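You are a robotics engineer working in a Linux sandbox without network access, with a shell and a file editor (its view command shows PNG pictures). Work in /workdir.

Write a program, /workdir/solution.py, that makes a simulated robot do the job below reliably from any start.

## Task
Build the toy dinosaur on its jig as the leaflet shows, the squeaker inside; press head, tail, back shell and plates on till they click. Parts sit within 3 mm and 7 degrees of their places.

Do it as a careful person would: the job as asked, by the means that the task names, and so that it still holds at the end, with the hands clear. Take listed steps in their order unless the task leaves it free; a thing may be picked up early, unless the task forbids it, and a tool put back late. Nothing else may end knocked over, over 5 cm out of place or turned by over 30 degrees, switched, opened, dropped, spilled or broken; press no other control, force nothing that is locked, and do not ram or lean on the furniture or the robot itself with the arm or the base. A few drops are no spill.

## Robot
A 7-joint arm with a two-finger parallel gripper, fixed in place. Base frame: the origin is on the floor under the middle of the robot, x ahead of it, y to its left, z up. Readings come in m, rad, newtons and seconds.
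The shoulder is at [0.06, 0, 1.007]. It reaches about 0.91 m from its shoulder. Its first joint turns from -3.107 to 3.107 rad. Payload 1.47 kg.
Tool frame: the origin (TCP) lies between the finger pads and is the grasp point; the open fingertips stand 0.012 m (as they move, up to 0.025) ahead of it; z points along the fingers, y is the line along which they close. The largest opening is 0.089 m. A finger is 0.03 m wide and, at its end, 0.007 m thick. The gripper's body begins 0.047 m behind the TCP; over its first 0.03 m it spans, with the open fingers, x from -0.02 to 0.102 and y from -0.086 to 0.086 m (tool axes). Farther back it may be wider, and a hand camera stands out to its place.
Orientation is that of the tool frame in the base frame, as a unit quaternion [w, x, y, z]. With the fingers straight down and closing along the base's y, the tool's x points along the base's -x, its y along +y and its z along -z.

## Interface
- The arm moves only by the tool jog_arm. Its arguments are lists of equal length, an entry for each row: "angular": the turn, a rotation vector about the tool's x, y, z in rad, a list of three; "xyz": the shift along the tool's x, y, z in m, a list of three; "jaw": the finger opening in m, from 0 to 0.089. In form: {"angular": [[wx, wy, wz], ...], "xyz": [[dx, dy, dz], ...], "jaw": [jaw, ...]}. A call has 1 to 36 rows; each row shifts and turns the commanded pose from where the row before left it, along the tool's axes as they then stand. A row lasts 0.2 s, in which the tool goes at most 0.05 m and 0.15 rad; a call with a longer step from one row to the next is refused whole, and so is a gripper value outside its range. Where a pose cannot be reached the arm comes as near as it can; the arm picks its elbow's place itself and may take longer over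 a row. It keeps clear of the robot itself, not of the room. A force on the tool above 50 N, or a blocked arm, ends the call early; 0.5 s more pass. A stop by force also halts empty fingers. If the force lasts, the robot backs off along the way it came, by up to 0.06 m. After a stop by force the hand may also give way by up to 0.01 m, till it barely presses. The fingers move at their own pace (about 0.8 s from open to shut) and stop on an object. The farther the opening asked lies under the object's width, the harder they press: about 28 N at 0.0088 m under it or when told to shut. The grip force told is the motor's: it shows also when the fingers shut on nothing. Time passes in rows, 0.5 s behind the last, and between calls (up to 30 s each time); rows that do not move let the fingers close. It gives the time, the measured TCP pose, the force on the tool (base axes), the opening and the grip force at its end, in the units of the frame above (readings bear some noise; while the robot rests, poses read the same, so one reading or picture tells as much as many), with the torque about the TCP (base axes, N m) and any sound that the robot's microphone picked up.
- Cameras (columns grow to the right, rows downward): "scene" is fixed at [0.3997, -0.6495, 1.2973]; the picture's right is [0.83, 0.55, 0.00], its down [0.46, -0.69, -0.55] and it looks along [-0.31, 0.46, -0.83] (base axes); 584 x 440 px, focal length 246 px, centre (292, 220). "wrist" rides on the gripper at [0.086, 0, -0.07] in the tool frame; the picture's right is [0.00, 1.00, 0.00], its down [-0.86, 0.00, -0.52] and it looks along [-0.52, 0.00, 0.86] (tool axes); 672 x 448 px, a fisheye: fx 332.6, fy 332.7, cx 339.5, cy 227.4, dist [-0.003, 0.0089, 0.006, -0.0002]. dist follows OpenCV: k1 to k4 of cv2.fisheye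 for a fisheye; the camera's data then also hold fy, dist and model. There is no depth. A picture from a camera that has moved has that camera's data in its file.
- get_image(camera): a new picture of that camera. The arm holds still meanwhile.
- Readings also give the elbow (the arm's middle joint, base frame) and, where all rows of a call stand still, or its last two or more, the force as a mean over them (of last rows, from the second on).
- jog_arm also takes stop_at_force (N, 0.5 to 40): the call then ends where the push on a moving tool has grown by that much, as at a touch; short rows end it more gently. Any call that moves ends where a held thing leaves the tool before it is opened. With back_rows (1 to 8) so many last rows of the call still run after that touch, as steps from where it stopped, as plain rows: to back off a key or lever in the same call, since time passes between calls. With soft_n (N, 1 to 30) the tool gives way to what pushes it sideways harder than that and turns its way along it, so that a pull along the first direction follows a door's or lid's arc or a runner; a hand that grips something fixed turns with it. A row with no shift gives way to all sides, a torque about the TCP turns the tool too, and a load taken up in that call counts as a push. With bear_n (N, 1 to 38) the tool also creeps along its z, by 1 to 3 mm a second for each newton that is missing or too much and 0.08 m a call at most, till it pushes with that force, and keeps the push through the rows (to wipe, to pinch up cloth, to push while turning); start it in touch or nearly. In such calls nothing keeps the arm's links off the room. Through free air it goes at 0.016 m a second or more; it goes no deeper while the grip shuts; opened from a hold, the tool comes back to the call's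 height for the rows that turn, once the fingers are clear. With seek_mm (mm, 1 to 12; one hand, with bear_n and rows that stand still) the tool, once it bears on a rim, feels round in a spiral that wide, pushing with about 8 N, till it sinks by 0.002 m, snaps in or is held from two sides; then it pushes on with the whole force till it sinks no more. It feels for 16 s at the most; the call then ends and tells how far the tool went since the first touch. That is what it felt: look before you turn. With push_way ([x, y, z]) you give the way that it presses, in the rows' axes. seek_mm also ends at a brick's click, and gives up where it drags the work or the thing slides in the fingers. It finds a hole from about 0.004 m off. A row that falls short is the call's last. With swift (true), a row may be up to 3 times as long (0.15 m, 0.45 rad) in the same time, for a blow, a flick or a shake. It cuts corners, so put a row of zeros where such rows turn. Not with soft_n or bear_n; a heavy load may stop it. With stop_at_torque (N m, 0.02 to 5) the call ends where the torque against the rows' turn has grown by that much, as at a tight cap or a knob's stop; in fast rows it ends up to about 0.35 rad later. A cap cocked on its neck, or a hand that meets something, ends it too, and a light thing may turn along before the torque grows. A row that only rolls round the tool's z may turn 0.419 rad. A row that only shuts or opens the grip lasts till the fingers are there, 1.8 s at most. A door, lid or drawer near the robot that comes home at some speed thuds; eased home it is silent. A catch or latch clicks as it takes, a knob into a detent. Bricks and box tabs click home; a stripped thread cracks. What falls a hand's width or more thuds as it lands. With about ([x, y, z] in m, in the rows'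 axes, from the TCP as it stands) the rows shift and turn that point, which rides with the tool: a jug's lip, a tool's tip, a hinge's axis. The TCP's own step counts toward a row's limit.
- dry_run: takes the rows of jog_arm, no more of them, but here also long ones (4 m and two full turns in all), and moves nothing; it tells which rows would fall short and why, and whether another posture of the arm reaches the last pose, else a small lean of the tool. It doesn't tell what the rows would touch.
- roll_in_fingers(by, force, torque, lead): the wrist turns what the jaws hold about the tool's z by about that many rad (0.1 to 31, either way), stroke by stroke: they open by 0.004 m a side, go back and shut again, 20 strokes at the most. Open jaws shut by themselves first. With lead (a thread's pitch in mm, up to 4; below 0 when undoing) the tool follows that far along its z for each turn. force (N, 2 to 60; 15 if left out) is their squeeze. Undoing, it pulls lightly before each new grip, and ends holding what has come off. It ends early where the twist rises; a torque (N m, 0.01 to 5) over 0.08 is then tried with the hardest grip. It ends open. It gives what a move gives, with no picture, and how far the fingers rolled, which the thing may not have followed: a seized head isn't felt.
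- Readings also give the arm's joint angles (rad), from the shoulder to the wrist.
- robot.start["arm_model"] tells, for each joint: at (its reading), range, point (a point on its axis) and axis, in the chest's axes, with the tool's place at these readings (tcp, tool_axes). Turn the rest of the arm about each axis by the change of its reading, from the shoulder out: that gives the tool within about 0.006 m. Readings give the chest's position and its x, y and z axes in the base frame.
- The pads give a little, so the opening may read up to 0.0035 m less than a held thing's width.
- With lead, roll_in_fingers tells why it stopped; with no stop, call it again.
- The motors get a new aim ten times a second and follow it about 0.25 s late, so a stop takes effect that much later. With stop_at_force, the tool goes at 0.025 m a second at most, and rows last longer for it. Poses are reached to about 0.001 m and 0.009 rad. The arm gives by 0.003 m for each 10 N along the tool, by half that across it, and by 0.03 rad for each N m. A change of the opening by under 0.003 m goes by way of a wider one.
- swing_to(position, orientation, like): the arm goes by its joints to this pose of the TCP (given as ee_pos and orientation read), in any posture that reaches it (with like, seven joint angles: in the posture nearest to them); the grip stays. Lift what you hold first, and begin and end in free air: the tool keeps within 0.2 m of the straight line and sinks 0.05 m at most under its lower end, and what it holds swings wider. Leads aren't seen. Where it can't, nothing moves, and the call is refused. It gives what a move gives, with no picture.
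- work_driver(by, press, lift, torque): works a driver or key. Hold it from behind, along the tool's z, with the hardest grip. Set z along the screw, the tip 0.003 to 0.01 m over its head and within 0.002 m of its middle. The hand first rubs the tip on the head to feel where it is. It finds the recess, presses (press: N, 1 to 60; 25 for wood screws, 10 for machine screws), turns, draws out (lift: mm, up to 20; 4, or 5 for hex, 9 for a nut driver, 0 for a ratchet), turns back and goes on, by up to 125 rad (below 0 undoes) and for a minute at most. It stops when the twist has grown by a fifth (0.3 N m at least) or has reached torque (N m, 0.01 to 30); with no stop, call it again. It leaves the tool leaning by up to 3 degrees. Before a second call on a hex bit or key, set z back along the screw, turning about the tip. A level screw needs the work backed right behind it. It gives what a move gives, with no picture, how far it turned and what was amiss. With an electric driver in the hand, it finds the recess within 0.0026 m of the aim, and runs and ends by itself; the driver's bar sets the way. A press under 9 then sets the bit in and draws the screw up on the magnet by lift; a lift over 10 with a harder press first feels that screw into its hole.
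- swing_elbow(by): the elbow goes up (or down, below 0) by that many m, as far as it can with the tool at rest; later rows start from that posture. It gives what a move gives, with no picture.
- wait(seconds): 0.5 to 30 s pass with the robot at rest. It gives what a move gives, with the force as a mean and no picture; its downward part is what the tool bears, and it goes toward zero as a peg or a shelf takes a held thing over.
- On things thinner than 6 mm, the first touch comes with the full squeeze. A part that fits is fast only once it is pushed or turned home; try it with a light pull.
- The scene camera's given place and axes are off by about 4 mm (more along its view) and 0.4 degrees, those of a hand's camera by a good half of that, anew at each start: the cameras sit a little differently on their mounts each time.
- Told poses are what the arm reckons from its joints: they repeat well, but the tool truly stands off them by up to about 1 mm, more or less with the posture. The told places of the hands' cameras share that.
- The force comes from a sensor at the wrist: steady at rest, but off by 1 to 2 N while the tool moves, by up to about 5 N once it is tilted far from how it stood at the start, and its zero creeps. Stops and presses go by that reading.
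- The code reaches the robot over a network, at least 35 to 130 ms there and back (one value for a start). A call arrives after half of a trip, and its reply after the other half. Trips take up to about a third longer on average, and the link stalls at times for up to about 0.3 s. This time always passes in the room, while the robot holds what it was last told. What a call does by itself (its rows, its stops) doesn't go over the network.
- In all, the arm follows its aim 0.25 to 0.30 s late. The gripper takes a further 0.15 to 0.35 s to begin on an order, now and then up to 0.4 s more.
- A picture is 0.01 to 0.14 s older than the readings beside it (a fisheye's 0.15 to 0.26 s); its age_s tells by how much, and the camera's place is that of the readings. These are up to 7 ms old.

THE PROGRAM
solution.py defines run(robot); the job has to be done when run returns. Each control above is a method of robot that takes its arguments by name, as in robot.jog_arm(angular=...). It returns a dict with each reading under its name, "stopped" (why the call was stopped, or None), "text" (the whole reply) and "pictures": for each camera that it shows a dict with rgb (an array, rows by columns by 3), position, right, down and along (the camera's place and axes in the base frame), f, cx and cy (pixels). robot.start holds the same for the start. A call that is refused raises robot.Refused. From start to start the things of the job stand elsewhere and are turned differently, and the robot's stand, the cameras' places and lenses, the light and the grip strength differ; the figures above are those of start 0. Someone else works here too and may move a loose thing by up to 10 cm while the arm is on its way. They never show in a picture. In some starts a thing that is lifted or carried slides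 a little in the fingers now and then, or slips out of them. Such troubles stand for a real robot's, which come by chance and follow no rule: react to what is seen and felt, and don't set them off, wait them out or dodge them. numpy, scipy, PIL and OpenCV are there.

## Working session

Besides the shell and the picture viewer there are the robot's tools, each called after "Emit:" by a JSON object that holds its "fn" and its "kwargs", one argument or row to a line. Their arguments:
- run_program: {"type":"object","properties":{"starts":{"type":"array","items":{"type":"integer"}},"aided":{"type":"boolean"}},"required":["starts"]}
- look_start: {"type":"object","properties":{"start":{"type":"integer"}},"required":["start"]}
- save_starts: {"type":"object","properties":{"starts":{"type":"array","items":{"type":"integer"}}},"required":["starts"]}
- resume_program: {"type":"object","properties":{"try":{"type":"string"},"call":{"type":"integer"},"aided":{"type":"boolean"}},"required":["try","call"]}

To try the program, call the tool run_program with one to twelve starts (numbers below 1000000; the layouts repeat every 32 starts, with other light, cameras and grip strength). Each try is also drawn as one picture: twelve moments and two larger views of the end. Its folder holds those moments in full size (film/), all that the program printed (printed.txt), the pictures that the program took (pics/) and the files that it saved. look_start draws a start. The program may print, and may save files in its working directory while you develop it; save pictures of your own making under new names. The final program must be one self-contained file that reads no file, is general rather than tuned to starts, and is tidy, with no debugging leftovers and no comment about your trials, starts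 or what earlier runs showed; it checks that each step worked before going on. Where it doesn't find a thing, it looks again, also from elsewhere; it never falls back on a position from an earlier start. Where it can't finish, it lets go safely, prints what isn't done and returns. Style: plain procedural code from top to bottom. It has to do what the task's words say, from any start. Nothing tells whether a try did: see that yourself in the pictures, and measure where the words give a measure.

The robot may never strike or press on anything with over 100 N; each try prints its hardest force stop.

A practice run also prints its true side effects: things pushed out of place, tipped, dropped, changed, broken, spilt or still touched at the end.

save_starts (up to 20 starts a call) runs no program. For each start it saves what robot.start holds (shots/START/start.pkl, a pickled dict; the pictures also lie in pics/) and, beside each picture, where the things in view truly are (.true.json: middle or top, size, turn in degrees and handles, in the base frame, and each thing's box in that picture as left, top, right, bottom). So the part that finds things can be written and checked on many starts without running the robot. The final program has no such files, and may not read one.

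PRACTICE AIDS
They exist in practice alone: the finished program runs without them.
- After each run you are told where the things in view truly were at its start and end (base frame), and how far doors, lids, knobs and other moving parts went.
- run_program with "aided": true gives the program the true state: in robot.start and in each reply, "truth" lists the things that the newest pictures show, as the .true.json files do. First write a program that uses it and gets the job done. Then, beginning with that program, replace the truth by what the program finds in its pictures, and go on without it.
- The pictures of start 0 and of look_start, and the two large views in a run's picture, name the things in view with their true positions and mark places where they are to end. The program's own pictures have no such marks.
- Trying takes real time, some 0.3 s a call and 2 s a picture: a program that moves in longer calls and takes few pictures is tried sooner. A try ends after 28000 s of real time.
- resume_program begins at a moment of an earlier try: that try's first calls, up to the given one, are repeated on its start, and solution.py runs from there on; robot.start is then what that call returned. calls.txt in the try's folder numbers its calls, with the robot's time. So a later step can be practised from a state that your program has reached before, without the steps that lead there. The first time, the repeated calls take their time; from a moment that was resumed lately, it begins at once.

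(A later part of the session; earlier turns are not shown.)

```bash
cd /workdir && cat src/c_vision.py src/d_arm.py
```

```text
# ---------------------------------------------------------------- pictures

def project(view, points):
    """Pixels of points given in the fisheye camera's own frame."""
    radial = np.hypot(points[..., 0], points[..., 1]) + 1e-12
    t = np.arctan2(radial, points[..., 2])
    k = view["dist"]
    bent = t * (1 + t ** 2 * (k[0] + t ** 2 * (k[1] + t ** 2 * (k[2] + t ** 2 * k[3]))))
    return points[..., :2] * (bent / radial)[..., None] * view["focal"] + view["centre"]


def camera_of(view):
    return view["told"] @ state["mount_fix"]


def pixels(view, points):
    return project(view, carry(inverse(camera_of(view)), points))


def sight_lines(view, uv):
    """Base-frame directions of the rays through these pixels."""
    xy = (np.asarray(uv, float) - view["centre"]) / view["focal"]
    bent = np.linalg.norm(xy, axis=-1, keepdims=True) + 1e-12
    k, t = view["dist"], bent
    for _ in range(6):
        t = bent / (1 + t ** 2 * (k[0] + t ** 2 * (k[1] + t ** 2 * (k[2] + t ** 2 * k[3]))))
    return np.concatenate([xy / bent * np.sin(t), np.cos(t)], -1) @ camera_of(view)[:3, :3].T


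def at_height(view, uv, z):
    rays, eye = sight_lines(view, uv), camera_of(view)[:3, 3]
    return eye + rays * ((z - eye[2]) / np.minimum(rays[..., 2:], -1e-3))


def sample(image, uv):
    flat = np.asarray(uv, np.float32).reshape(-1, 2)
    padded = np.zeros((-(-len(flat) // 256) * 256 + 256, 2), np.float32)
    padded[:len(flat)] = flat
    values = cv2.remap(image, padded.reshape(-1, 256, 2), None, cv2.INTER_LINEAR)
    return values.reshape((-1,) + image.shape[2:])[:len(flat)].reshape(uv.shape[:-1] + image.shape[2:])


def ramp(x, low, high):
    return np.clip((x - low) / (high - low), 0, 1).astype(np.float32)


def log_colours(rgb, blur):
    logs = np.log(cv2.GaussianBlur(rgb.astype(np.float32), (0, 0), blur) + 6)
    return logs[..., 0] - logs[..., 1], logs[..., 2] - logs[..., 1], logs[..., 1]


def mat_colour(rgb):
    """The commonest greenish colour of a picture: that of the table mat."""
    red, blue, level = log_colours(rgb, 2.0)
    green = (red + blue < -0.22) & (red < -0.03) & (blue < 0.03) & (level > 3.9)
    if green.mean() < 0.03:
        return None
    counts, a, b = np.histogram2d(red[green], blue[green], 50, [[-0.9, 0.1], [-0.9, 0.1]])
    i, j = np.unravel_index(cv2.GaussianBlur(counts, (0, 0), 1.0).argmax(), counts.shape)
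    near = green & (np.hypot(red - a[i] - 0.01, blue - b[j] - 0.01) < 0.06)
    return np.array([np.median(red[near]), np.median(blue[near]), np.median(level[near])])


def against_mat(rgb, mat):
    """Each pixel's log colour less that of the mat around it, which follows the light across the picture."""
    logs = np.dstack(log_colours(rgb, 0.8))
    small = cv2.resize(logs, None, fx=0.25, fy=0.25, interpolation=cv2.INTER_AREA)
    field = np.zeros_like(small) + np.float32(mat)
    for _ in range(4):
        weight = (ramp(-np.linalg.norm((small - field)[..., :2], axis=2), -0.09, -0.04) * ramp(small[..., 2], 3.3, 3.8))[..., None]
        near, far = ([cv2.GaussianBlur(image, (0, 0), blur) for image in (weight * small, weight[..., 0])] for blur in (8, 25))
        field = (near[0] + 0.1 * far[0] + 1e-3 * np.float32(mat)) / (near[1] + 0.1 * far[1] + 1e-3)[..., None]
    return (logs - cv2.resize(field, logs.shape[1::-1])).transpose(2, 0, 1)


def colour_maps(rgb, mat):
    """How much each pixel looks like each material."""
    red, blue, level = against_mat(rgb, mat)
    lit, neutral = ramp(level, -1.7, -1.2), ramp(red + 0.5 * blue, 0.11, 0.16) * ramp(-red, -0.5, -0.38)
    yellow = ramp(-blue, 0.12, 0.28) * ramp(red, 0.08, 0.18) * ramp(-red - 0.9 * blue, -0.35, -0.15)
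    orange = ramp(cv2.GaussianBlur(yellow * ramp(red + 0.05 * blue, 0.24, 0.29), (0, 0), 1.5), 0.15, 0.4)
    teal = ramp(blue - 0.2 * red, 0.04, 0.1) * ramp(-red - blue, -0.26, -0.19) * lit
    cream = neutral * ramp(-blue, -0.045, -0.01) * ramp(blue, -0.25, -0.15) * ramp(level, -0.7, -0.4)
    r, g, b = cv2.GaussianBlur(rgb.astype(np.float32), (0, 0), 0.8).transpose(2, 0, 1)
    glare = ramp(g, 225, 245) * ramp(mat[2], 5.15, 5.25)
    return {
        "red": ramp(red, 0.45, 0.75) * ramp(red + 0.9 * blue, 0.2, 0.4),
        "teal": np.maximum(teal, glare * ramp(b - r, 16, 28) * ramp(b - g, -12, -5)),
        "yellow": yellow,
        "black": np.maximum(ramp(-level, 0.35, 0.7) * ramp(-red, -0.45, -0.3) * (1 - teal), orange),
        "pale": neutral * ramp(level, -0.6, -0.3) * ramp(blue, -0.3, -0.15),
        "cream": np.maximum(cream, glare * ramp(r - b, 4, 10) * ramp(b, 175, 200) * ramp(r - g, -8, -3)),
        "mat": ramp(-np.hypot(red, blue), -0.1, -0.05) * lit,
    }


def open_pixels(view):
    """1 where the picture shows the room, 0 on the hand and outside the lens's circle."""
    height, width = view["rgb"].shape[:2]
    mask = np.zeros((height, width), np.uint8)
    cv2.circle(mask, tuple(int(c) for c in view["centre"]), int(1.03 * view["focal"][0]), 1, -1)
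    cv2.rectangle(mask, (0, 0), (width - 1, height - 1), 0, 3)
    for low, high in hand_boxes(view["gap"], 1 * MM if state["calibrated"] else 3.5 * MM)[:SEEN_BOXES]:
        steps = np.stack(np.meshgrid(*np.linspace(low, high, 4).T), -1).reshape(-1, 3)
        for side in (1, -1):
            uv = pixels(view, carry(view["tool"], steps * [1, side, 1]))
            cv2.fillConvexPoly(mask, cv2.convexHull(uv.astype(np.int32)), 0)
    return mask.astype(np.float32)


def told_camera(picture):
    axes = np.column_stack([picture["right"], picture["down"], picture["along"]])
    return pose(picture["position"], Rotation.from_matrix(axes).as_matrix())


def make_view(picture, tool, gap):
    rgb = picture["rgb"]
    view = {"told": told_camera(picture), "tool": tool, "gap": gap,
            "focal": np.array([picture["f"], picture["fy"]]), "dist": picture["dist"],
            "centre": np.array([picture["cx"], picture["cy"]]), "rgb": rgb}
    seen = mat_colour(rgb)
    if state["mat"] is None:
        state["mat"] = seen
    usual = USUAL_MAT if state["mat"] is None else state["mat"]
    view["maps"] = colour_maps(rgb, seen if seen is not None and np.linalg.norm(seen[:2] - usual[:2]) < 0.1 else usual)
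    smooth = cv2.GaussianBlur(rgb.astype(np.float32), (0, 0), 0.6)
    luma = smooth @ np.float32([0.3, 0.59, 0.11])
    view["tones"] = np.dstack([luma, 1.5 * (smooth[..., 0] - luma), 1.5 * (smooth[..., 2] - luma)])
    red, blue, level = log_colours(rgb, 0.6)
    view["warmth"], view["darkness"] = red - blue, -level
    view["open"] = open_pixels(view)
    return view


# ---------------------------------------------------------------- fitting shapes to the edges in pictures

def hidden(points, eye, triangles, slack=0.8 * MM):
    """Which points have one of the triangles between them and the eye."""
    a, b, c = (triangles - eye).transpose(1, 0, 2)
    planes = np.stack([np.cross(b, c), np.cross(c, a), np.cross(a, b)])
    volume = np.einsum("ij,ij->i", a, planes[0])
    facing = volume < -1e-14
    planes = (planes[:, facing] / volume[facing, None]).astype(np.float32)
    rays = (points - eye).astype(np.float32)
    u, v, w = planes @ rays.T
    nearer = u + v + w > 1 + slack / np.linalg.norm(rays, axis=1)
    return ((np.minimum(np.minimum(u, v), w) > 1e-6) & nearer).any(0)


def behind_hand(view, points):
    into = inverse(view["tool"])
    eye = carry(into, camera_of(view)[:3, 3])
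    rays = carry(into, points) - eye
    rays[:, 1] = np.abs(rays[:, 1] + eye[1]) - np.sign(rays[:, 1] + eye[1]) * eye[1]
    eyes = np.tile(eye, (len(rays), 1))
    eyes[:, 1] *= np.sign(carry(into, points)[:, 1])
    boxes = hand_boxes(view["gap"], 0.7 * MM if state["calibrated"] else 3.5 * MM)[:SEEN_BOXES]
    crossings = (boxes[:, :, None] - eyes) / np.where(np.abs(rays) < 1e-9, 1e-9, rays)
    enter, leave = crossings.min(1).max(2), crossings.max(1).min(2)
    return ((enter < leave) & (enter < 1) & (leave > 0)).any(0)


def contour(shape, T, view, screens=(), spacing=2.5, most=450):
    """Points along the visible edges of a shape, with their pixels and outward normals in the picture."""
    eye = carry(inverse(T), camera_of(view)[:3, 3])
    ends = shape["points"][shape["edges"]]
    facing = np.einsum("ijk,ik->ij", shape["sides"], unit(eye - ends.mean(1)))
    outline = facing[:, 0] * facing[:, 1] < 0
    index = np.flatnonzero(outline | (shape["sharp"] & (facing.max(1) > 0.15)))
    uv = pixels(view, carry(T, ends[index]))
    run = np.concatenate([[0], np.cumsum(np.minimum(np.linalg.norm(uv[:, 1] - uv[:, 0], axis=1), 400))])
    marks = np.arange(spacing / 2, run[-1], max(spacing, run[-1] / most))
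    slot = np.searchsorted(run, marks) - 1
    edge, share = index[slot], (marks - run[slot]) / (run[slot + 1] - run[slot])
    points = ends[edge, 0] + share[:, None] * (ends[edge, 1] - ends[edge, 0])
    along = unit(ends[edge, 1] - ends[edge, 0])
    out = unit(np.cross(along, points - eye))
    out *= np.where(np.einsum("ij,ij->i", out, shape["sides"][edge].sum(1)) < 0, -1, 1)[:, None]
    placed = carry(T, points)
    uv = pixels(view, placed)
    normal = unit(pixels(view, carry(T, points + 1e-4 * along)) - uv)[:, ::-1] * [1, -1]
    aside = pixels(view, carry(T, points + 1e-4 * out)) - uv
    normal *= np.where(np.einsum("ij,ij->i", normal, aside) < 0, -1, 1)[:, None]
    size = np.array(view["rgb"].shape[1::-1])
    keep = np.all((uv > 6) & (uv < size - 7), 1) & (np.linalg.norm(uv - view["centre"], axis=1) < view["focal"][0])
    keep[keep] = ~behind_hand(view, placed[keep])
    keep[keep] = ~hidden(points[keep] + 0.1 * MM * out[keep], eye, shape["triangles"])
    for other, other_T in screens:
        into = inverse(other_T)
        from_eye, middle = carry(into @ T, eye), other["middle"]
        seen = carry(into, placed)
        near = keep & (np.linalg.norm(np.cross(unit(seen - from_eye), middle - from_eye), axis=1) < other["radius"])
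        if near.any():
            keep[near] = ~hidden(seen[near], from_eye, other["triangles"], 0.3 * MM)
    return {"points": placed[keep], "uv": uv[keep], "normal": normal[keep], "outline": outline[edge[keep]],
            "colour": shape["colour"], "length": keep.sum() * max(spacing, run[-1] / most)}


def edge_scores(view, line, reach):
    """How well each step along each contour point's normal looks like the shape's edge."""
    steps = np.arange(-reach - 3, reach + 3.01, 0.5)
    spots = line["uv"][:, None] + steps[:, None] * line["normal"][:, None]
    tangent = (line["normal"][:, ::-1] * [1, -1])[:, None]
    tones = sum(sample(view["tones"], spots + k * tangent) for k in (-1, 0, 1)) / 3
    slope = np.linalg.norm(tones[:, 2:] - tones[:, :-2], axis=2)[:, 5:-5]
    scaled = slope / (tones[:, 6:-6, 0] + 40)
    score = scaled ** 2 / (scaled ** 2 + 0.035 ** 2)
    if line["colour"] in ("teal", "red"):
        match = sample(view["maps"][line["colour"]], spots)
        inner, outer = (match[:, :-12] + match[:, 2:-10]) / 2, (match[:, 12:] + match[:, 10:-2]) / 2
        score = score * np.where(line["outline"][:, None], (0.3 + 0.7 * inner) * (1 - 0.5 * outer), 0.8)
    return steps[6:-6], slope, score


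def match_edges(view, line, width):
    """For each contour point, how far along its normal the likeliest edge lies, and a weight."""
    steps, slope, score = edge_scores(view, line, np.ceil(2.2 * width + 1))
    peak = (slope[:, 1:-1] >= slope[:, :-2]) & (slope[:, 1:-1] > slope[:, 2:])
    liking = peak * score[:, 1:-1] * np.exp(-0.5 * (steps[1:-1] / width) ** 2)
    best, rows = liking.argmax(1) + 1, np.arange(len(slope))
    a, b, c = slope[rows, best - 1], slope[rows, best], slope[rows, best + 1]
    offset = steps[best] + 0.25 * np.clip((c - a) / np.maximum(2 * b - a - c, 1e-6), -1, 1)
    return offset, score[rows, best] * (liking.max(1) > 0)


def pixel_rates(view, line, pivot):
    """How the contour points move along their normals for shifts along, and turns about, the pivot frame's axes."""
    by_place = np.column_stack([np.einsum("ij,ij->i", pixels(view, line["points"] + 1e-5 * axis) - line["uv"], line["normal"])
                                for axis in np.eye(3)]) / 1e-5
    by_turn = np.cross(line["points"] - pivot[:3, 3], by_place)
    return np.hstack([by_place @ pivot[:3, :3], by_turn @ pivot[:3, :3]])


def nudge(pivot, x):
    """The base-frame motion that shifts by x[:3] and turns by x[3:] in the pivot frame."""
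    return pivot @ pose(x[:3], turn(x[3:6])) @ inverse(pivot)


def fit(members, views, spread, axes=np.eye(3), widths=(4, 2.5, 1.5, 1, 1), screens=(), start=None, calibrate=False):
    """Moves a rigid group of (shape, pose) onto the edges in the views.

    spread is the doubt in the given pose: three shifts and three turns along the axes. Each view may be off by a
    little on its own, most of all in depth; with calibrate the camera's mount is corrected too. Returns the motion
    and the share of the contour that lies on an edge.
    """
    pivot = pose(carry(members[0][1], members[0][0]["middle"]), axes)
    doubt = np.concatenate([spread, MOUNT_DOUBT if calibrate else np.full(6, 1e-9), np.tile(VIEW_DOUBT, len(views))])
    sights = [turn(shortest_turn(UP, unit(camera_of(view)[:3, 3] - pivot[:3, 3]))) for view in views]
    x, mount, quality = np.zeros(len(doubt)), state["mount_fix"], 0.0
    if start is not None:
        begun = inverse(pivot) @ start @ pivot
        x[:6] = np.concatenate([begun[:3, 3], turn_vector(begun)])
    for width in widths:
        rates, offsets, weights, shares = [], [], [], []
        for k, view in enumerate(views):
            motion = shifted(nudge(pivot, x), sights[k] @ x[12 + 3 * k:15 + 3 * k])
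            placed = [(shape, motion @ T) for shape, T in members]
            lines = [contour(shape, T, view, placed[:i] + placed[i + 1:] + list(screens)) for i, (shape, T) in enumerate(placed)]
            count = sum(len(line["uv"]) for line in lines)
            for line in (line for line in lines if len(line["uv"])):
                offset, weight = match_edges(view, line, width)
                rate = np.zeros((len(offset), len(x)))
                rate[:, :6] = pixel_rates(view, line, pose(carry(motion, pivot[:3, 3]), axes))
                rate[:, 12 + 3 * k:15 + 3 * k] = rate[:, :3] @ axes.T @ sights[k]
                if calibrate:
                    rate[:, 6:12] = -pixel_rates(view, line, camera_of(view))
                rates.append(rate)
                offsets.append(offset)
                weights.append(weight)
                shares.append(np.full(len(offset), min(1, 40 / count)))
        if sum(map(len, offsets)) < 12:
            return np.eye(4), 0.0
        rate, offset, weight, share = (np.concatenate(v) for v in (rates, offsets, weights, shares))
        step, scaled = np.zeros(len(x)), rate * doubt
        for _ in range(5):
            miss = offset - rate @ step
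            trust = weight * share / (1 + (miss / (0.45 * width)) ** 2) / (0.15 + 0.1 * width) ** 2
            step = doubt * np.linalg.solve(scaled.T @ (scaled * trust[:, None]) + np.eye(len(x)),
                                           scaled.T @ (trust * offset) - x / doubt)
        x += step
        quality = np.mean(ramp(weight, 0.1, 0.35) * np.exp(-0.5 * ((offset - rate @ step) / 0.7) ** 2))
        if calibrate:
            state["mount_fix"] = mount @ pose(x[6:9], turn(x[9:12]))
    return nudge(pivot, x), quality


# ---------------------------------------------------------------- the arm's and the hand's shape

def tip_reach(gap):
    """How far the fingertips stand ahead of the TCP at this opening."""
    return np.sqrt(0.055 ** 2 - (gap / 2 - 0.009) ** 2) - 0.0297


def hand_boxes(gap, grow=0.0):
    """Boxes (lowest and highest corner, tool frame) round the half of the hand with y above 0."""
    y, z = gap / 2 / MM, tip_reach(gap) / MM
    boxes = np.array([
        [(-15, y, z - 40), (15, y + 7, z)],
        [(-11, y + 7, z - 42), (11, y + 14, z - 7)],
        [(-15, y + 2, z - 56), (15, y + 19, z - 38)],
        [(-11, y + 12, z - 70), (11, y + 35, z - 47)],
        [(-15, min(y + 2, y / 2 + 8), -60), (15, max(y + 14, 26), z - 50)],
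        [(-20, -1, -77), (20, 52, -47)],
        [(-31, -1, -105), (31, 54, -77)],
        [(-39, -1, -150), (39, 54, -105)],
        [(-14, 40, -100), (14, y + 42, z - 55)],
        [(70, -1, -102), (114, 18, -60)],
        [(30, -1, -140), (100, 8, -85)],
        [(-47, -1, -300), (47, 58, -150)]]) * MM
    return boxes + grow * np.array([[-1], [1]])


def arm_at(joints):
    """The tool's pose, the elbow and the wrist for these joint angles."""
    model = state["arm"]
    T, places = pose(state["chest"]), []
    for angle, point, axis in zip(joints - model["at"], model["point"], model["axis"]):
        places.append(carry(T, point))
        R = turn(unit(axis) * angle)
        T = T @ pose(point - R @ point, R)
    return T @ pose(model["tcp"], model["tool_axes"].T), places[3], places[5]


def postures(T):
    """The elbow-up postures that reach a tool pose, each as joint angles, elbow, wrist and the reach to spare."""
    x, y, z = T[:3, :3].T
    angles = np.arange(-3.05, 3.06, 0.1)

    def solve(roll):
        offset = np.cos(roll)[:, None] * x - np.sin(roll)[:, None] * y
        wrist = T[:3, 3] - HAND_LENGTH * z - WRIST_OFFSET * offset - state["shoulder"]
        span = np.linalg.norm(wrist, axis=1)
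        rise, out = np.arcsin(wrist[:, 2] / span), unit(wrist * [1, 1, 0])
        upper = rise + np.arccos(np.clip((UPPER_ARM ** 2 + span ** 2 - FOREARM ** 2) / (2 * UPPER_ARM * span), -1, 1))
        fore = rise - np.arccos(np.clip((FOREARM ** 2 + span ** 2 - UPPER_ARM ** 2) / (2 * FOREARM * span), -1, 1)) - FOREARM_BEND
        return wrist, span, out, upper, fore, np.cos(fore)[:, None] * out + np.sin(fore)[:, None] * UP, offset

    *_, forearm, offset = solve(angles)
    skew = np.einsum("ij,ij->i", forearm, np.cross(z, offset))
    at = np.flatnonzero(skew[:-1] * skew[1:] < 0)
    rolls = angles[at] + 0.1 * skew[at] / (skew[at] - skew[at + 1])
    found = []
    for roll, wrist, span, out, upper, fore, forearm, offset in zip(rolls, *solve(rolls)):
        level, hinge = np.cross(UP, out), np.cross(offset, z)
        lift = np.pi / 2 - upper - UPPER_ARM_BEND
        joints = np.array([np.arctan2(out[1], out[0]), lift, 0, np.pi / 2 - lift - fore,
                           np.arctan2(np.cross(level, hinge) @ forearm, level @ hinge),
                           np.arctan2(forearm @ offset, forearm @ z), roll])
        low, high = state["arm"]["range"].T
        if span < UPPER_ARM + FOREARM and np.all((joints > low + 0.05) & (joints < high - 0.05)):
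            elbow = state["shoulder"] + UPPER_ARM * (np.cos(upper) * out + np.sin(upper) * UP)
            found.append({"joints": joints, "elbow": elbow, "wrist": wrist + state["shoulder"], "spare": UPPER_ARM + FOREARM - span})
    return found
```

```bash
cd /workdir && cat src/e_room.py src/f_motion.py src/g_survey.py
```

```text
# ---------------------------------------------------------------- the room: what is where, and what is free

def new_thing(kind, T, quality=1.0):
    return {"kind": kind, "shape": state["shapes"][kind], "T": T, "quality": quality, "built": False, "sure": False,
            "likeness": {kind: quality}, "views": [], "looks": 0, "failures": 0, "laid": False}


def things(*kinds, but=()):
    return [thing for thing in state["things"]
            if (not kinds or thing["kind"] in kinds) and not any(thing is other for other in but)]


def loose(*kinds):
    return [thing for thing in things(*kinds) if not thing["built"] and thing["kind"] not in FOOTPRINTS]


def toy():
    """The jig and all that is built on it."""
    return [thing for thing in things() if thing["built"] or thing["kind"] == "jig"]


def members(group):
    return [(thing["shape"], thing["T"]) for thing in group]


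def middle_of(thing):
    return carry(thing["T"], thing["shape"]["middle"])


def floor_under(points):
    """The height of the flat top (table, jig, tray or board) under each point."""
    heights = np.full(len(points), state["table_height"])
    for thing in things(*FLAT_TOPS):
        local = carry(inverse(thing["T"]), points) / MM
        for a, b, y, top in FLAT_TOPS[thing["kind"]]:
            inside = (np.abs(local[:, 0]) < a) & (np.abs(local[:, 1] - y) < b)
            heights[inside] = np.maximum(heights[inside], thing["T"][2, 3] + top * MM)
    return heights


def beyond_table(points):
    """How far each point lies past the table's far edge or its sides, where walls may stand."""
    local = carry(inverse(state["table"]), points)
    return np.maximum(local[:, 0] - state["table_size"][0], np.abs(local[:, 1]) - state["table_size"][1])


def map_points(cell=CELL, count=MAP_CELLS, middle=(0, 0), z=0.0):
    steps = (np.arange(count) - count / 2 + 0.5) * cell
    x, y = np.meshgrid(steps + middle[0], steps + middle[1], indexing="ij")
    return np.dstack([x, y, np.full_like(x, z)])


def map_cells(points):
    return tuple(np.clip(points[:, :2] / CELL + MAP_CELLS / 2, 0, MAP_CELLS - 1).astype(int).T)


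def skyline(but=(), least=TRAVEL_HEIGHT):
    """A map of the heights that the arm has to stay above while it travels."""
    heights = np.maximum(state["walls"], np.float32(state["table_height"] + least - 0.015))
    for thing in things(but=but):
        points = carry(thing["T"], thing["shape"]["skin"])
        np.maximum.at(heights, map_cells(points), points[:, 2].astype(np.float32))
    return cv2.dilate(heights, cv2.getStructuringElement(cv2.MORPH_ELLIPSE, (7, 7))) + 0.015


def hand_cloud(gap):
    """Points all over the hand and what it holds, in the tool frame."""
    points = np.vstack([np.stack(np.meshgrid(*[np.linspace(a, b, int((b - a) / 0.025) + 2) for a, b in zip(low, high)]), -1).reshape(-1, 3)
                        for low, high in hand_boxes(gap)])
    return np.vstack([points, points * [1, -1, 1]])


def arm_cloud(T, elbow, wrist):
    """Points round the forearm and the wrist."""
    spine = np.vstack([np.linspace(elbow, wrist, 10), np.linspace(wrist, T[:3, 3] - HAND_LENGTH * T[:3, 2], 3)])
    rays = unit(np.array([(x, y, z) for x in (-1, 0, 1) for y in (-1, 0, 1) for z in (-1, 0)], float))
    return (spine[:, None] + 0.065 * rays).reshape(-1, 3)


def headroom(sky, cloud, T, elbow, wrist):
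    """How far the hand's points and the arm stay above the skyline."""
    points = np.vstack([carry(T, cloud), arm_cloud(T, elbow, wrist)])
    return np.min(points[:, 2] - sky[map_cells(points)])


def surroundings(point, but=()):
    """The surface points of all things near a point, each with the extra distance to keep from it."""
    clouds = [np.zeros((0, 4))]
    for thing in things(but=but):
        if thing["quality"] > 0.45 and np.linalg.norm(middle_of(thing) - point) < thing["shape"]["radius"] + 0.35:
            points = carry(thing["T"], thing["shape"]["skin"])
            clouds.append(np.column_stack([points, np.full(len(points), 0.008 if thing["kind"] == "leaflet" else 0.0)]))
    cloud = np.vstack(clouds)
    low = (cloud[:, 2] < point[2] - 0.06) | ((cloud[:, 2] < point[2]) & (np.linalg.norm(cloud[:, :3] - point, axis=1) > 0.2))
    return cloud[~low]


def box_distances(points, boxes):
    """Signed distances (boxes by points) of tool-frame points from the hand's boxes and their mirror images."""
    points = np.column_stack([points[:, 0], np.abs(points[:, 1]), points[:, 2]]).astype(np.float32)
    outside = np.maximum(boxes[:, :1].astype(np.float32) - points, points - boxes[:, 1:].astype(np.float32))
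    return np.linalg.norm(np.maximum(outside, 0), axis=2) + np.minimum(outside.max(2), 0)


def floor_room(T, gap):
    """How far the hand stays above the flat tops; the parts behind the fingers count as larger."""
    corners = hand_boxes(gap)[:, np.array(list(np.ndindex(2, 2, 2))), [0, 1, 2]].reshape(-1, 3)
    corners = carry(T, np.vstack([corners, corners * [1, -1, 1]]))
    return np.min((corners[:, 2] - floor_under(corners)).reshape(2, -1, 8) - HAND_SLACK[:, None])


def clearance(T, gap, cloud):
    """The least distance between the hand and its surroundings."""
    boxes, least, local = hand_boxes(gap), floor_room(T, gap), carry(inverse(T), cloud[:, :3])
    for group in (slice(0, 3), slice(3, None)):
        low, high = boxes[group, 0].min(0) - 0.015, boxes[group, 1].max(0) + 0.015
        near = np.all((local < high) & (local > [low[0], -high[1], low[2]]), 1)
        if near.any():
            least = min(least, np.min(box_distances(local[near], boxes[group]) - HAND_SLACK[group, None] - cloud[near, 3]))
    return least


# ---------------------------------------------------------------- moving

def note(reply):
    """Keeps what a reply tells of the arm, and the sounds that were heard."""
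    if "orientation" in reply:
        w, x, y, z = reply["orientation"]
        state["tool"] = pose(reply["ee_pos"], Rotation.from_quat([x, y, z, w]).as_matrix())
        state["gap"], state["joints"] = reply["finger_gap"], np.array(reply["joint angles"])
    state["sounds"] = state.get("sounds", "") + str(reply.get("heard") or "")
    return reply


def between(a, b, share):
    return pose(a[:3, 3] + share * (b[:3, 3] - a[:3, 3]), a[:3, :3] @ turn(share * turn_vector(inverse(a) @ b)))


def jog(poses, **options):
    """Leads the tool through these poses, a row for each."""
    steps = [inverse(a) @ b for a, b in zip([state["tool"]] + poses, poses)]
    return note(state["robot"].jog_arm(angular=[turn_vector(step).tolist() for step in steps],
                                       xyz=[step[:3, 3].tolist() for step in steps],
                                       jaw=[float(state["jaw"])] * len(steps), **options))


def slide(T, stride=0.025, rest=0, **options):
    """Takes the tool straight to a pose, at most a stride in each row."""
    start = state["tool"]
    far, wide = np.linalg.norm(T[:3, 3] - start[:3, 3]), np.linalg.norm(turn_vector(inverse(start) @ T))
    rows = int(np.clip(np.ceil(max(far / stride, wide / 0.08)), 1, 36 - rest))
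    return jog([between(start, T, (i + 1) / rows) for i in range(rows)] + [T] * rest, **options)


def set_jaw(opening):
    opening = np.clip(opening, 0, WIDE_OPEN)
    if opening != state["jaw"]:
        state["jaw"] = opening
        jog([state["tool"]])


def push_down(depth, force):
    """Lowers the tool slowly. Tells whether it met that much force on the way."""
    return bool(slide(shifted(state["tool"], -UP * depth), stride=0.003, stop_at_force=force)["stopped"])


def swing(T, joints):
    """Goes to a pose by the joints or, where the robot refuses that, by rows along the same way."""
    x, y, z, w = Rotation.from_matrix(T[:3, :3]).as_quat().tolist()
    try:
        reply = note(state["robot"].swing_to(position=T[:3, 3].tolist(), orientation=[w, x, y, z], like=joints.tolist()))
    except state["robot"].Refused:
        rows = int(np.abs(joints - state["joints"]).sum() / 0.05) + 2
        way = [arm_at(passing)[0] for passing in np.linspace(state["joints"], joints, rows)[1:]] + [T]
        for first in range(0, len(way), 36):
            reply = jog(way[first:first + 36])
            if reply["stopped"]:
                break
    return not reply["stopped"] and miss(T) < 0.004


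def miss(T):
    """How far the tool is from a pose, a radian counting as 0.1 m."""
    return np.linalg.norm(state["tool"][:3, 3] - T[:3, 3]) + 0.1 * np.linalg.norm(turn_vector(inverse(state["tool"]) @ T))


def take_view():
    note(state["robot"].wait(seconds=0.5))
    picture = note(state["robot"].get_image(camera="wrist"))["pictures"]["wrist"]
    return make_view(picture, state["tool"], state["gap"])


def downward(azimuth):
    """The tool's axes with the fingers straight down and the camera toward this azimuth."""
    return turn(UP * azimuth) @ np.diag([1.0, -1.0, -1.0])


def bearing(point):
    return np.arctan2(point[1] - state["shoulder"][1], point[0] - state["shoulder"][0])


def aimed_at(point, distance, R):
    """The tool pose with these axes whose camera looks at the point from this far."""
    camera = pose(R=R) @ state["mount"]
    return pose(point - distance * camera[:3, 2] - camera[:3, 3], R)


def posture_cost(posture):
    """Larger for postures near full reach, near a joint's end or with the wrist straight or over."""
    joints = posture["joints"]
    return (2 * ramp(-posture["spare"], -0.02, -0.002) + 2 * ramp(abs(joints[6]), 2.5, 3.0)
            + 2 * ramp(-abs(joints[5]), -0.35, -0.1) * ramp(abs(np.sin(joints[4])), 0.05, 0.3) + ramp(abs(joints[4]), 1.2, 2.5)
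            + ramp(-joints[1], 0.55, 0.9))


def nearest_posture(T, joints):
    return min(postures(T), key=lambda posture: np.abs(posture["joints"] - joints).sum(), default=None)


def carried_cloud():
    cloud, held = hand_cloud(state["gap"]), state["held"]
    return cloud if held is None else np.vstack([cloud, carry(held["in_hand"], held["shape"]["skin"][::4])])


def way_is_free(sky, cloud, a, b):
    for joints in np.linspace(a, b, int(np.abs(b - a).max() / 0.04) + 2):
        T, elbow, wrist = arm_at(joints)
        if headroom(sky, cloud, T, elbow, wrist) < -0.003 or np.linalg.norm((T[:3, 3] - state["shoulder"])[:2]) < 0.17:
            return False
    return True


def route(sky, cloud, start, goal):
    """The lowest free way from one posture to another, as the postures to pass; None if there is none."""
    def raised(joints, lift, reach):
        T = arm_at(joints)[0]
        out = (T[:3, 3] - state["shoulder"]) * [1, 1, 0]
        for inward in np.linalg.norm(out) - min(reach, np.linalg.norm(out)) + np.array([0, 0.02, 0.05, 0.1]):
            posture = nearest_posture(shifted(T, lift * UP - inward * unit(out)), joints)
            if posture:
                return posture["joints"]
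        return joints

    if way_is_free(sky, cloud, start, goal):
        return [goal]
    for lift, reach in ((0.03, 1), (0.06, 1), (0.05, 0.6), (0.1, 1), (0.1, 0.5), (0.16, 1), (0.16, 0.42), (0.3, 0.4)):
        a, b = raised(start, lift, reach), raised(goal, lift, reach)
        for stops in ([a, goal], [b, goal], [a, b, goal]):
            if all(way_is_free(sky, cloud, *leg) for leg in zip([start] + stops, stops)):
                return stops
    return None


def rise():
    """Takes the hand straight up into free air."""
    lack = -headroom(skyline(but=[state["held"]]), carried_cloud(), *arm_at(state["joints"]))
    if lack > 0.002:
        slide(shifted(state["tool"], UP * min(lack + 0.004, 0.15)))


def travel(T, joints):
    """Takes the tool through free air to a pose in a given posture. Tells whether it got there."""
    rise()
    stops = route(skyline(but=[state["held"]]), carried_cloud(), state["joints"], joints)
    for stop in stops or []:
        pieces = int(np.abs(stop - state["joints"])[:6].max() / 1.1) + 1
        for passing in np.linspace(state["joints"], stop, pieces + 1)[1:]:
            if not swing(T if np.allclose(passing, joints) else arm_at(passing)[0], passing):
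                return False
    return stops is not None


def look_at(point, earlier=(), distance=0.2, tilts=(0, 0.35, 0.7, 0.95), azimuth=None):
    """Takes a picture of a point from a free place nearby, from another side than the earlier views saw it."""
    sky, cloud, out = skyline(but=[state["held"]]), carried_cloud(), bearing(point)
    screens = [carry(thing["T"], thing["shape"]["triangles"]) for thing in things("leaflet")]
    options = []
    for tilt in tilts:
        for side in out + 0.5 * np.arange(-5, 6):
            R = turn(tilt * np.array([np.sin(out), -np.cos(out), 0])) @ downward(side)
            along = R @ state["mount"][:3, 2]
            alike = sum(6 * ramp(-np.arccos(np.clip(along @ unit(point - camera_of(view)[:3, 3]), -1, 1)), -0.6, 0) for view in earlier)
            aside = 0 if azimuth is None else 2 * abs(wrap(side - azimuth))
            for farther in (0, 0.04, 0.09) if along[2] < -0.6 else ():
                T = aimed_at(point, distance + farther, R)
                options += [(alike + aside + 2 * abs(tilt) + 30 * farther + posture_cost(posture)
                             + 0.4 * np.abs(posture["joints"] - state["joints"]).max(), T, posture) for posture in postures(T)]
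    tries = 0
    for cost, T, posture in sorted(options, key=lambda option: option[0]):
        eye = carry(T, state["mount"][:3, 3])
        if headroom(sky, cloud, T, posture["elbow"], posture["wrist"]) > 0 and not any(hidden(point[None], eye, screen)[0] for screen in screens):
            if travel(T, posture["joints"]):
                return take_view()
            tries += 1
            if tries == 6:
                break
    return None


# ---------------------------------------------------------------- finding the table and the big things on it

def seen_from_above(views, images, grid):
    """Each view's image laid onto a grid of points, and where the view shows those points."""
    places = [pixels(view, grid) for view in views]
    shown = np.array([sample(view["open"], uv) > 0.99 for view, uv in zip(views, places)], np.float32)
    return np.array([sample(image, uv) for image, uv in zip(images, places)]) * shown, shown


def colour_from_above(views, colour, grid):
    layers, shown = seen_from_above(views, [view["maps"][colour] for view in views], grid)
    return layers.sum(0) / np.maximum(shown.sum(0), 1)


def find_table(views):
    """Fits a rectangle to the mat; its x points away from the robot."""
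    grid = map_points(z=state["table_height"])
    mat = (colour_from_above(views, "mat", grid) > 0.5).astype(np.uint8)
    count, labels = cv2.connectedComponents(cv2.morphologyEx(mat, cv2.MORPH_OPEN, np.ones((7, 7))))
    if count < 2:
        return False
    sizes = np.bincount(labels.ravel())[1:]
    points = grid[np.isin(labels, 1 + np.flatnonzero(sizes > 0.15 * sizes.max()))]
    (x, y), size, angle = cv2.minAreaRect(points[:, :2].astype(np.float32))
    yaw = np.radians(angle) + (np.pi / 2 if size[0] > size[1] else 0)
    yaw += np.pi if np.cos(yaw - bearing((x, y))) < 0 else 0
    state.update(table=flat_pose(x, y, state["table_height"], yaw), table_size=np.sort(size) / 2)
    walled = beyond_table(grid.reshape(-1, 3)).reshape(grid.shape[:2]) > -0.005
    state["walls"] = np.where(walled, 3.0, state["table_height"]).astype(np.float32)
    return True


def on_table(points, border=0.02):
    return np.all(np.abs(carry(inverse(state["table"]), points)[..., :2]) < state["table_size"] - border, -1)


def turned_grid(reach, cell, yaw):
    """The coordinates (mm) of a square of cells, in axes that are turned by yaw."""
    return (map_points(cell, 2 * int(reach / cell) + 1) @ turn(UP * yaw) / MM).transpose(2, 0, 1)[:2]


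def correlate(layer, kernel):
    return cv2.filter2D(layer, -1, kernel.astype(np.float32), borderType=cv2.BORDER_CONSTANT)


def match_footprint(kind, views):
    """Where on the table a big thing's footprint fits best."""
    grid = map_points(CELL, 290, state["table"][:2, 3], state["table_height"] + (0 if kind == "leaflet" else 0.01))
    bare = floor_under(grid.reshape(-1, 3)).reshape(grid.shape[:2]) == state["table_height"]
    layers = {colour: colour_from_above(views, colour, grid) * (on_table(grid) & bare) for colour, _, _ in FOOTPRINTS[kind]}
    best = (0, None)
    for yaw in np.radians(np.arange(0, 360 if kind == "leaflet" else 180, 3)):
        x, y = turned_grid(1.2 * MM * max(outer[0] for _, outer, _ in FOOTPRINTS[kind]) + 0.01, CELL, yaw)
        score = 1
        for colour, *oblongs in FOOTPRINTS[kind]:
            outer, inner = (ramp(np.minimum(a - np.abs(x), b - np.abs(y - middle)), -2.5, 2.5) * (a > 0) for a, b, middle in oblongs)
            score = score * correlate(layers[colour], outer * (1 - inner) / np.sum(outer * (1 - inner)))
        if score.max() > best[0]:
            place = grid.reshape(-1, 3)[score.argmax()]
            best = (score.max(), flat_pose(place[0], place[1], state["table_height"], yaw))
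    return best


def fit_flat(kind, T, views, doubt=0.006):
    """Fits a thing that stands flat on the table. Returns its pose and the fit's quality."""
    shape = state["shapes"][kind]
    motion, quality = fit([(shape, T)], views, [doubt, doubt, 1e-4, 1e-4, 1e-4, 8 * doubt])
    return motion @ T, quality


def reversed_ends(kind, T):
    """The pose in which a part looks nearly the same but has its mark at the other end."""
    if kind in ROUND:
        return T @ pose(2 * state["shapes"][kind]["middle"], turn([np.pi, 0, 0]))
    return T @ flat_pose(0, 0, 0, np.pi)


def mark_seen(kind, T, views):
    """Above 0 where the views show the mark at its place, below 0 where they show that place plain."""
    place, radius, image = MARKS[kind]
    disc = np.array([(x, y, 0) for x in range(-4, 5) for y in range(-4, 5) if x * x + y * y <= 17])
    spots, votes = carry(T, (place + disc * radius / 4) * MM), [0.0]
    for view in views:
        eye, uv = camera_of(view)[:3, 3], pixels(view, spots)
        facing = unit(eye - spots.mean(0)) @ T[:3, 2]
        free = (sample(view["open"], uv) > 0.99) & ~hidden(spots + 2 * MM * T[:3, 2], eye, carry(T, state["shapes"][kind]["triangles"]))
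        if facing > 0.25 and free.mean() > 0.7:
            low, high = np.percentile(sample(view[image], uv)[free], (30, 92))
            votes.append(min(2 * facing, 1) * np.clip((high - low) / MARK_CONTRAST - 1, -1, 1))
    return sum(votes)


def right_way_round(kind, T, views):
    """The pose with the mark at the end where it shows, and how sure that is."""
    vote = mark_seen(kind, T, views) - mark_seen(kind, reversed_ends(kind, T), views)
    return (T if vote >= 0 else reversed_ends(kind, T)), abs(vote)


def find_big_things(views):
    """Finds the leaflet, the tray, the parts board and the jig."""
    state["things"] = things(but=things(*FOOTPRINTS))
    for kind in FOOTPRINTS:
        score, T = match_footprint(kind, views)
        if score > 0.45:
            fits = [fit_flat(kind, T @ flat_pose(0, 0, 0, yaw), views) for yaw in ((0, np.pi) if kind == "board" else (0,))]
            T, quality = max(fits, key=lambda found: found[1])
            state["things"].append(new_thing(kind, right_way_round(kind, T, views)[0] if kind == "jig" else T, quality))


def overlook(azimuth, tilt):
    """The tool's pose and posture for a view over the table from high up, near the robot."""
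    out = np.array([np.cos(azimuth), np.sin(azimuth), 0])
    place = state["shoulder"] + 0.42 * out + UP * (0.36 - SHOULDER_HEIGHT)
    T = pose(place, turn(tilt * np.cross(out, UP)) @ downward(azimuth))
    return T, min(postures(T), key=lambda posture: abs(posture["joints"][4]))["joints"]


def overview():
    """Pictures of the whole table, taken from above everything on it."""
    slide(shifted(state["tool"], UP * max(0.0, state["table_height"] + 0.36 - state["tool"][2, 3])))
    swing(*overlook(0.6 * bearing(state["tool"][:3, 3]), 0.75))
    views = [take_view()]
    find_table(views)
    middle = bearing(state["table"][:3, 3])
    way = 1 if bearing(state["tool"][:3, 3]) < middle else -1
    for offset, tilt in ((-0.85, 0.65), (-0.3, 0.85), (0.3, 0.5), (0.85, 0.7)):
        swing(*overlook(middle + way * offset, tilt))
        views.append(take_view())
    find_table(views)
    return views


def calibrate(views):
    """Corrects the camera's mount, and the jig's pose with it, from views of the jig from several sides."""
    jig = things("jig")[0]
    for widths in ((9, 6, 4, 3, 2), (2, 1.5, 1, 1)):
        motion, jig["quality"] = fit(members([jig]), views, [0.006, 0.006, 0.001, 1e-4, 1e-4, 0.03], widths=widths, calibrate=True)
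        jig["T"] = motion @ jig["T"]
    state["calibrated"] = jig["quality"] > 0.55
    return state["calibrated"]
```

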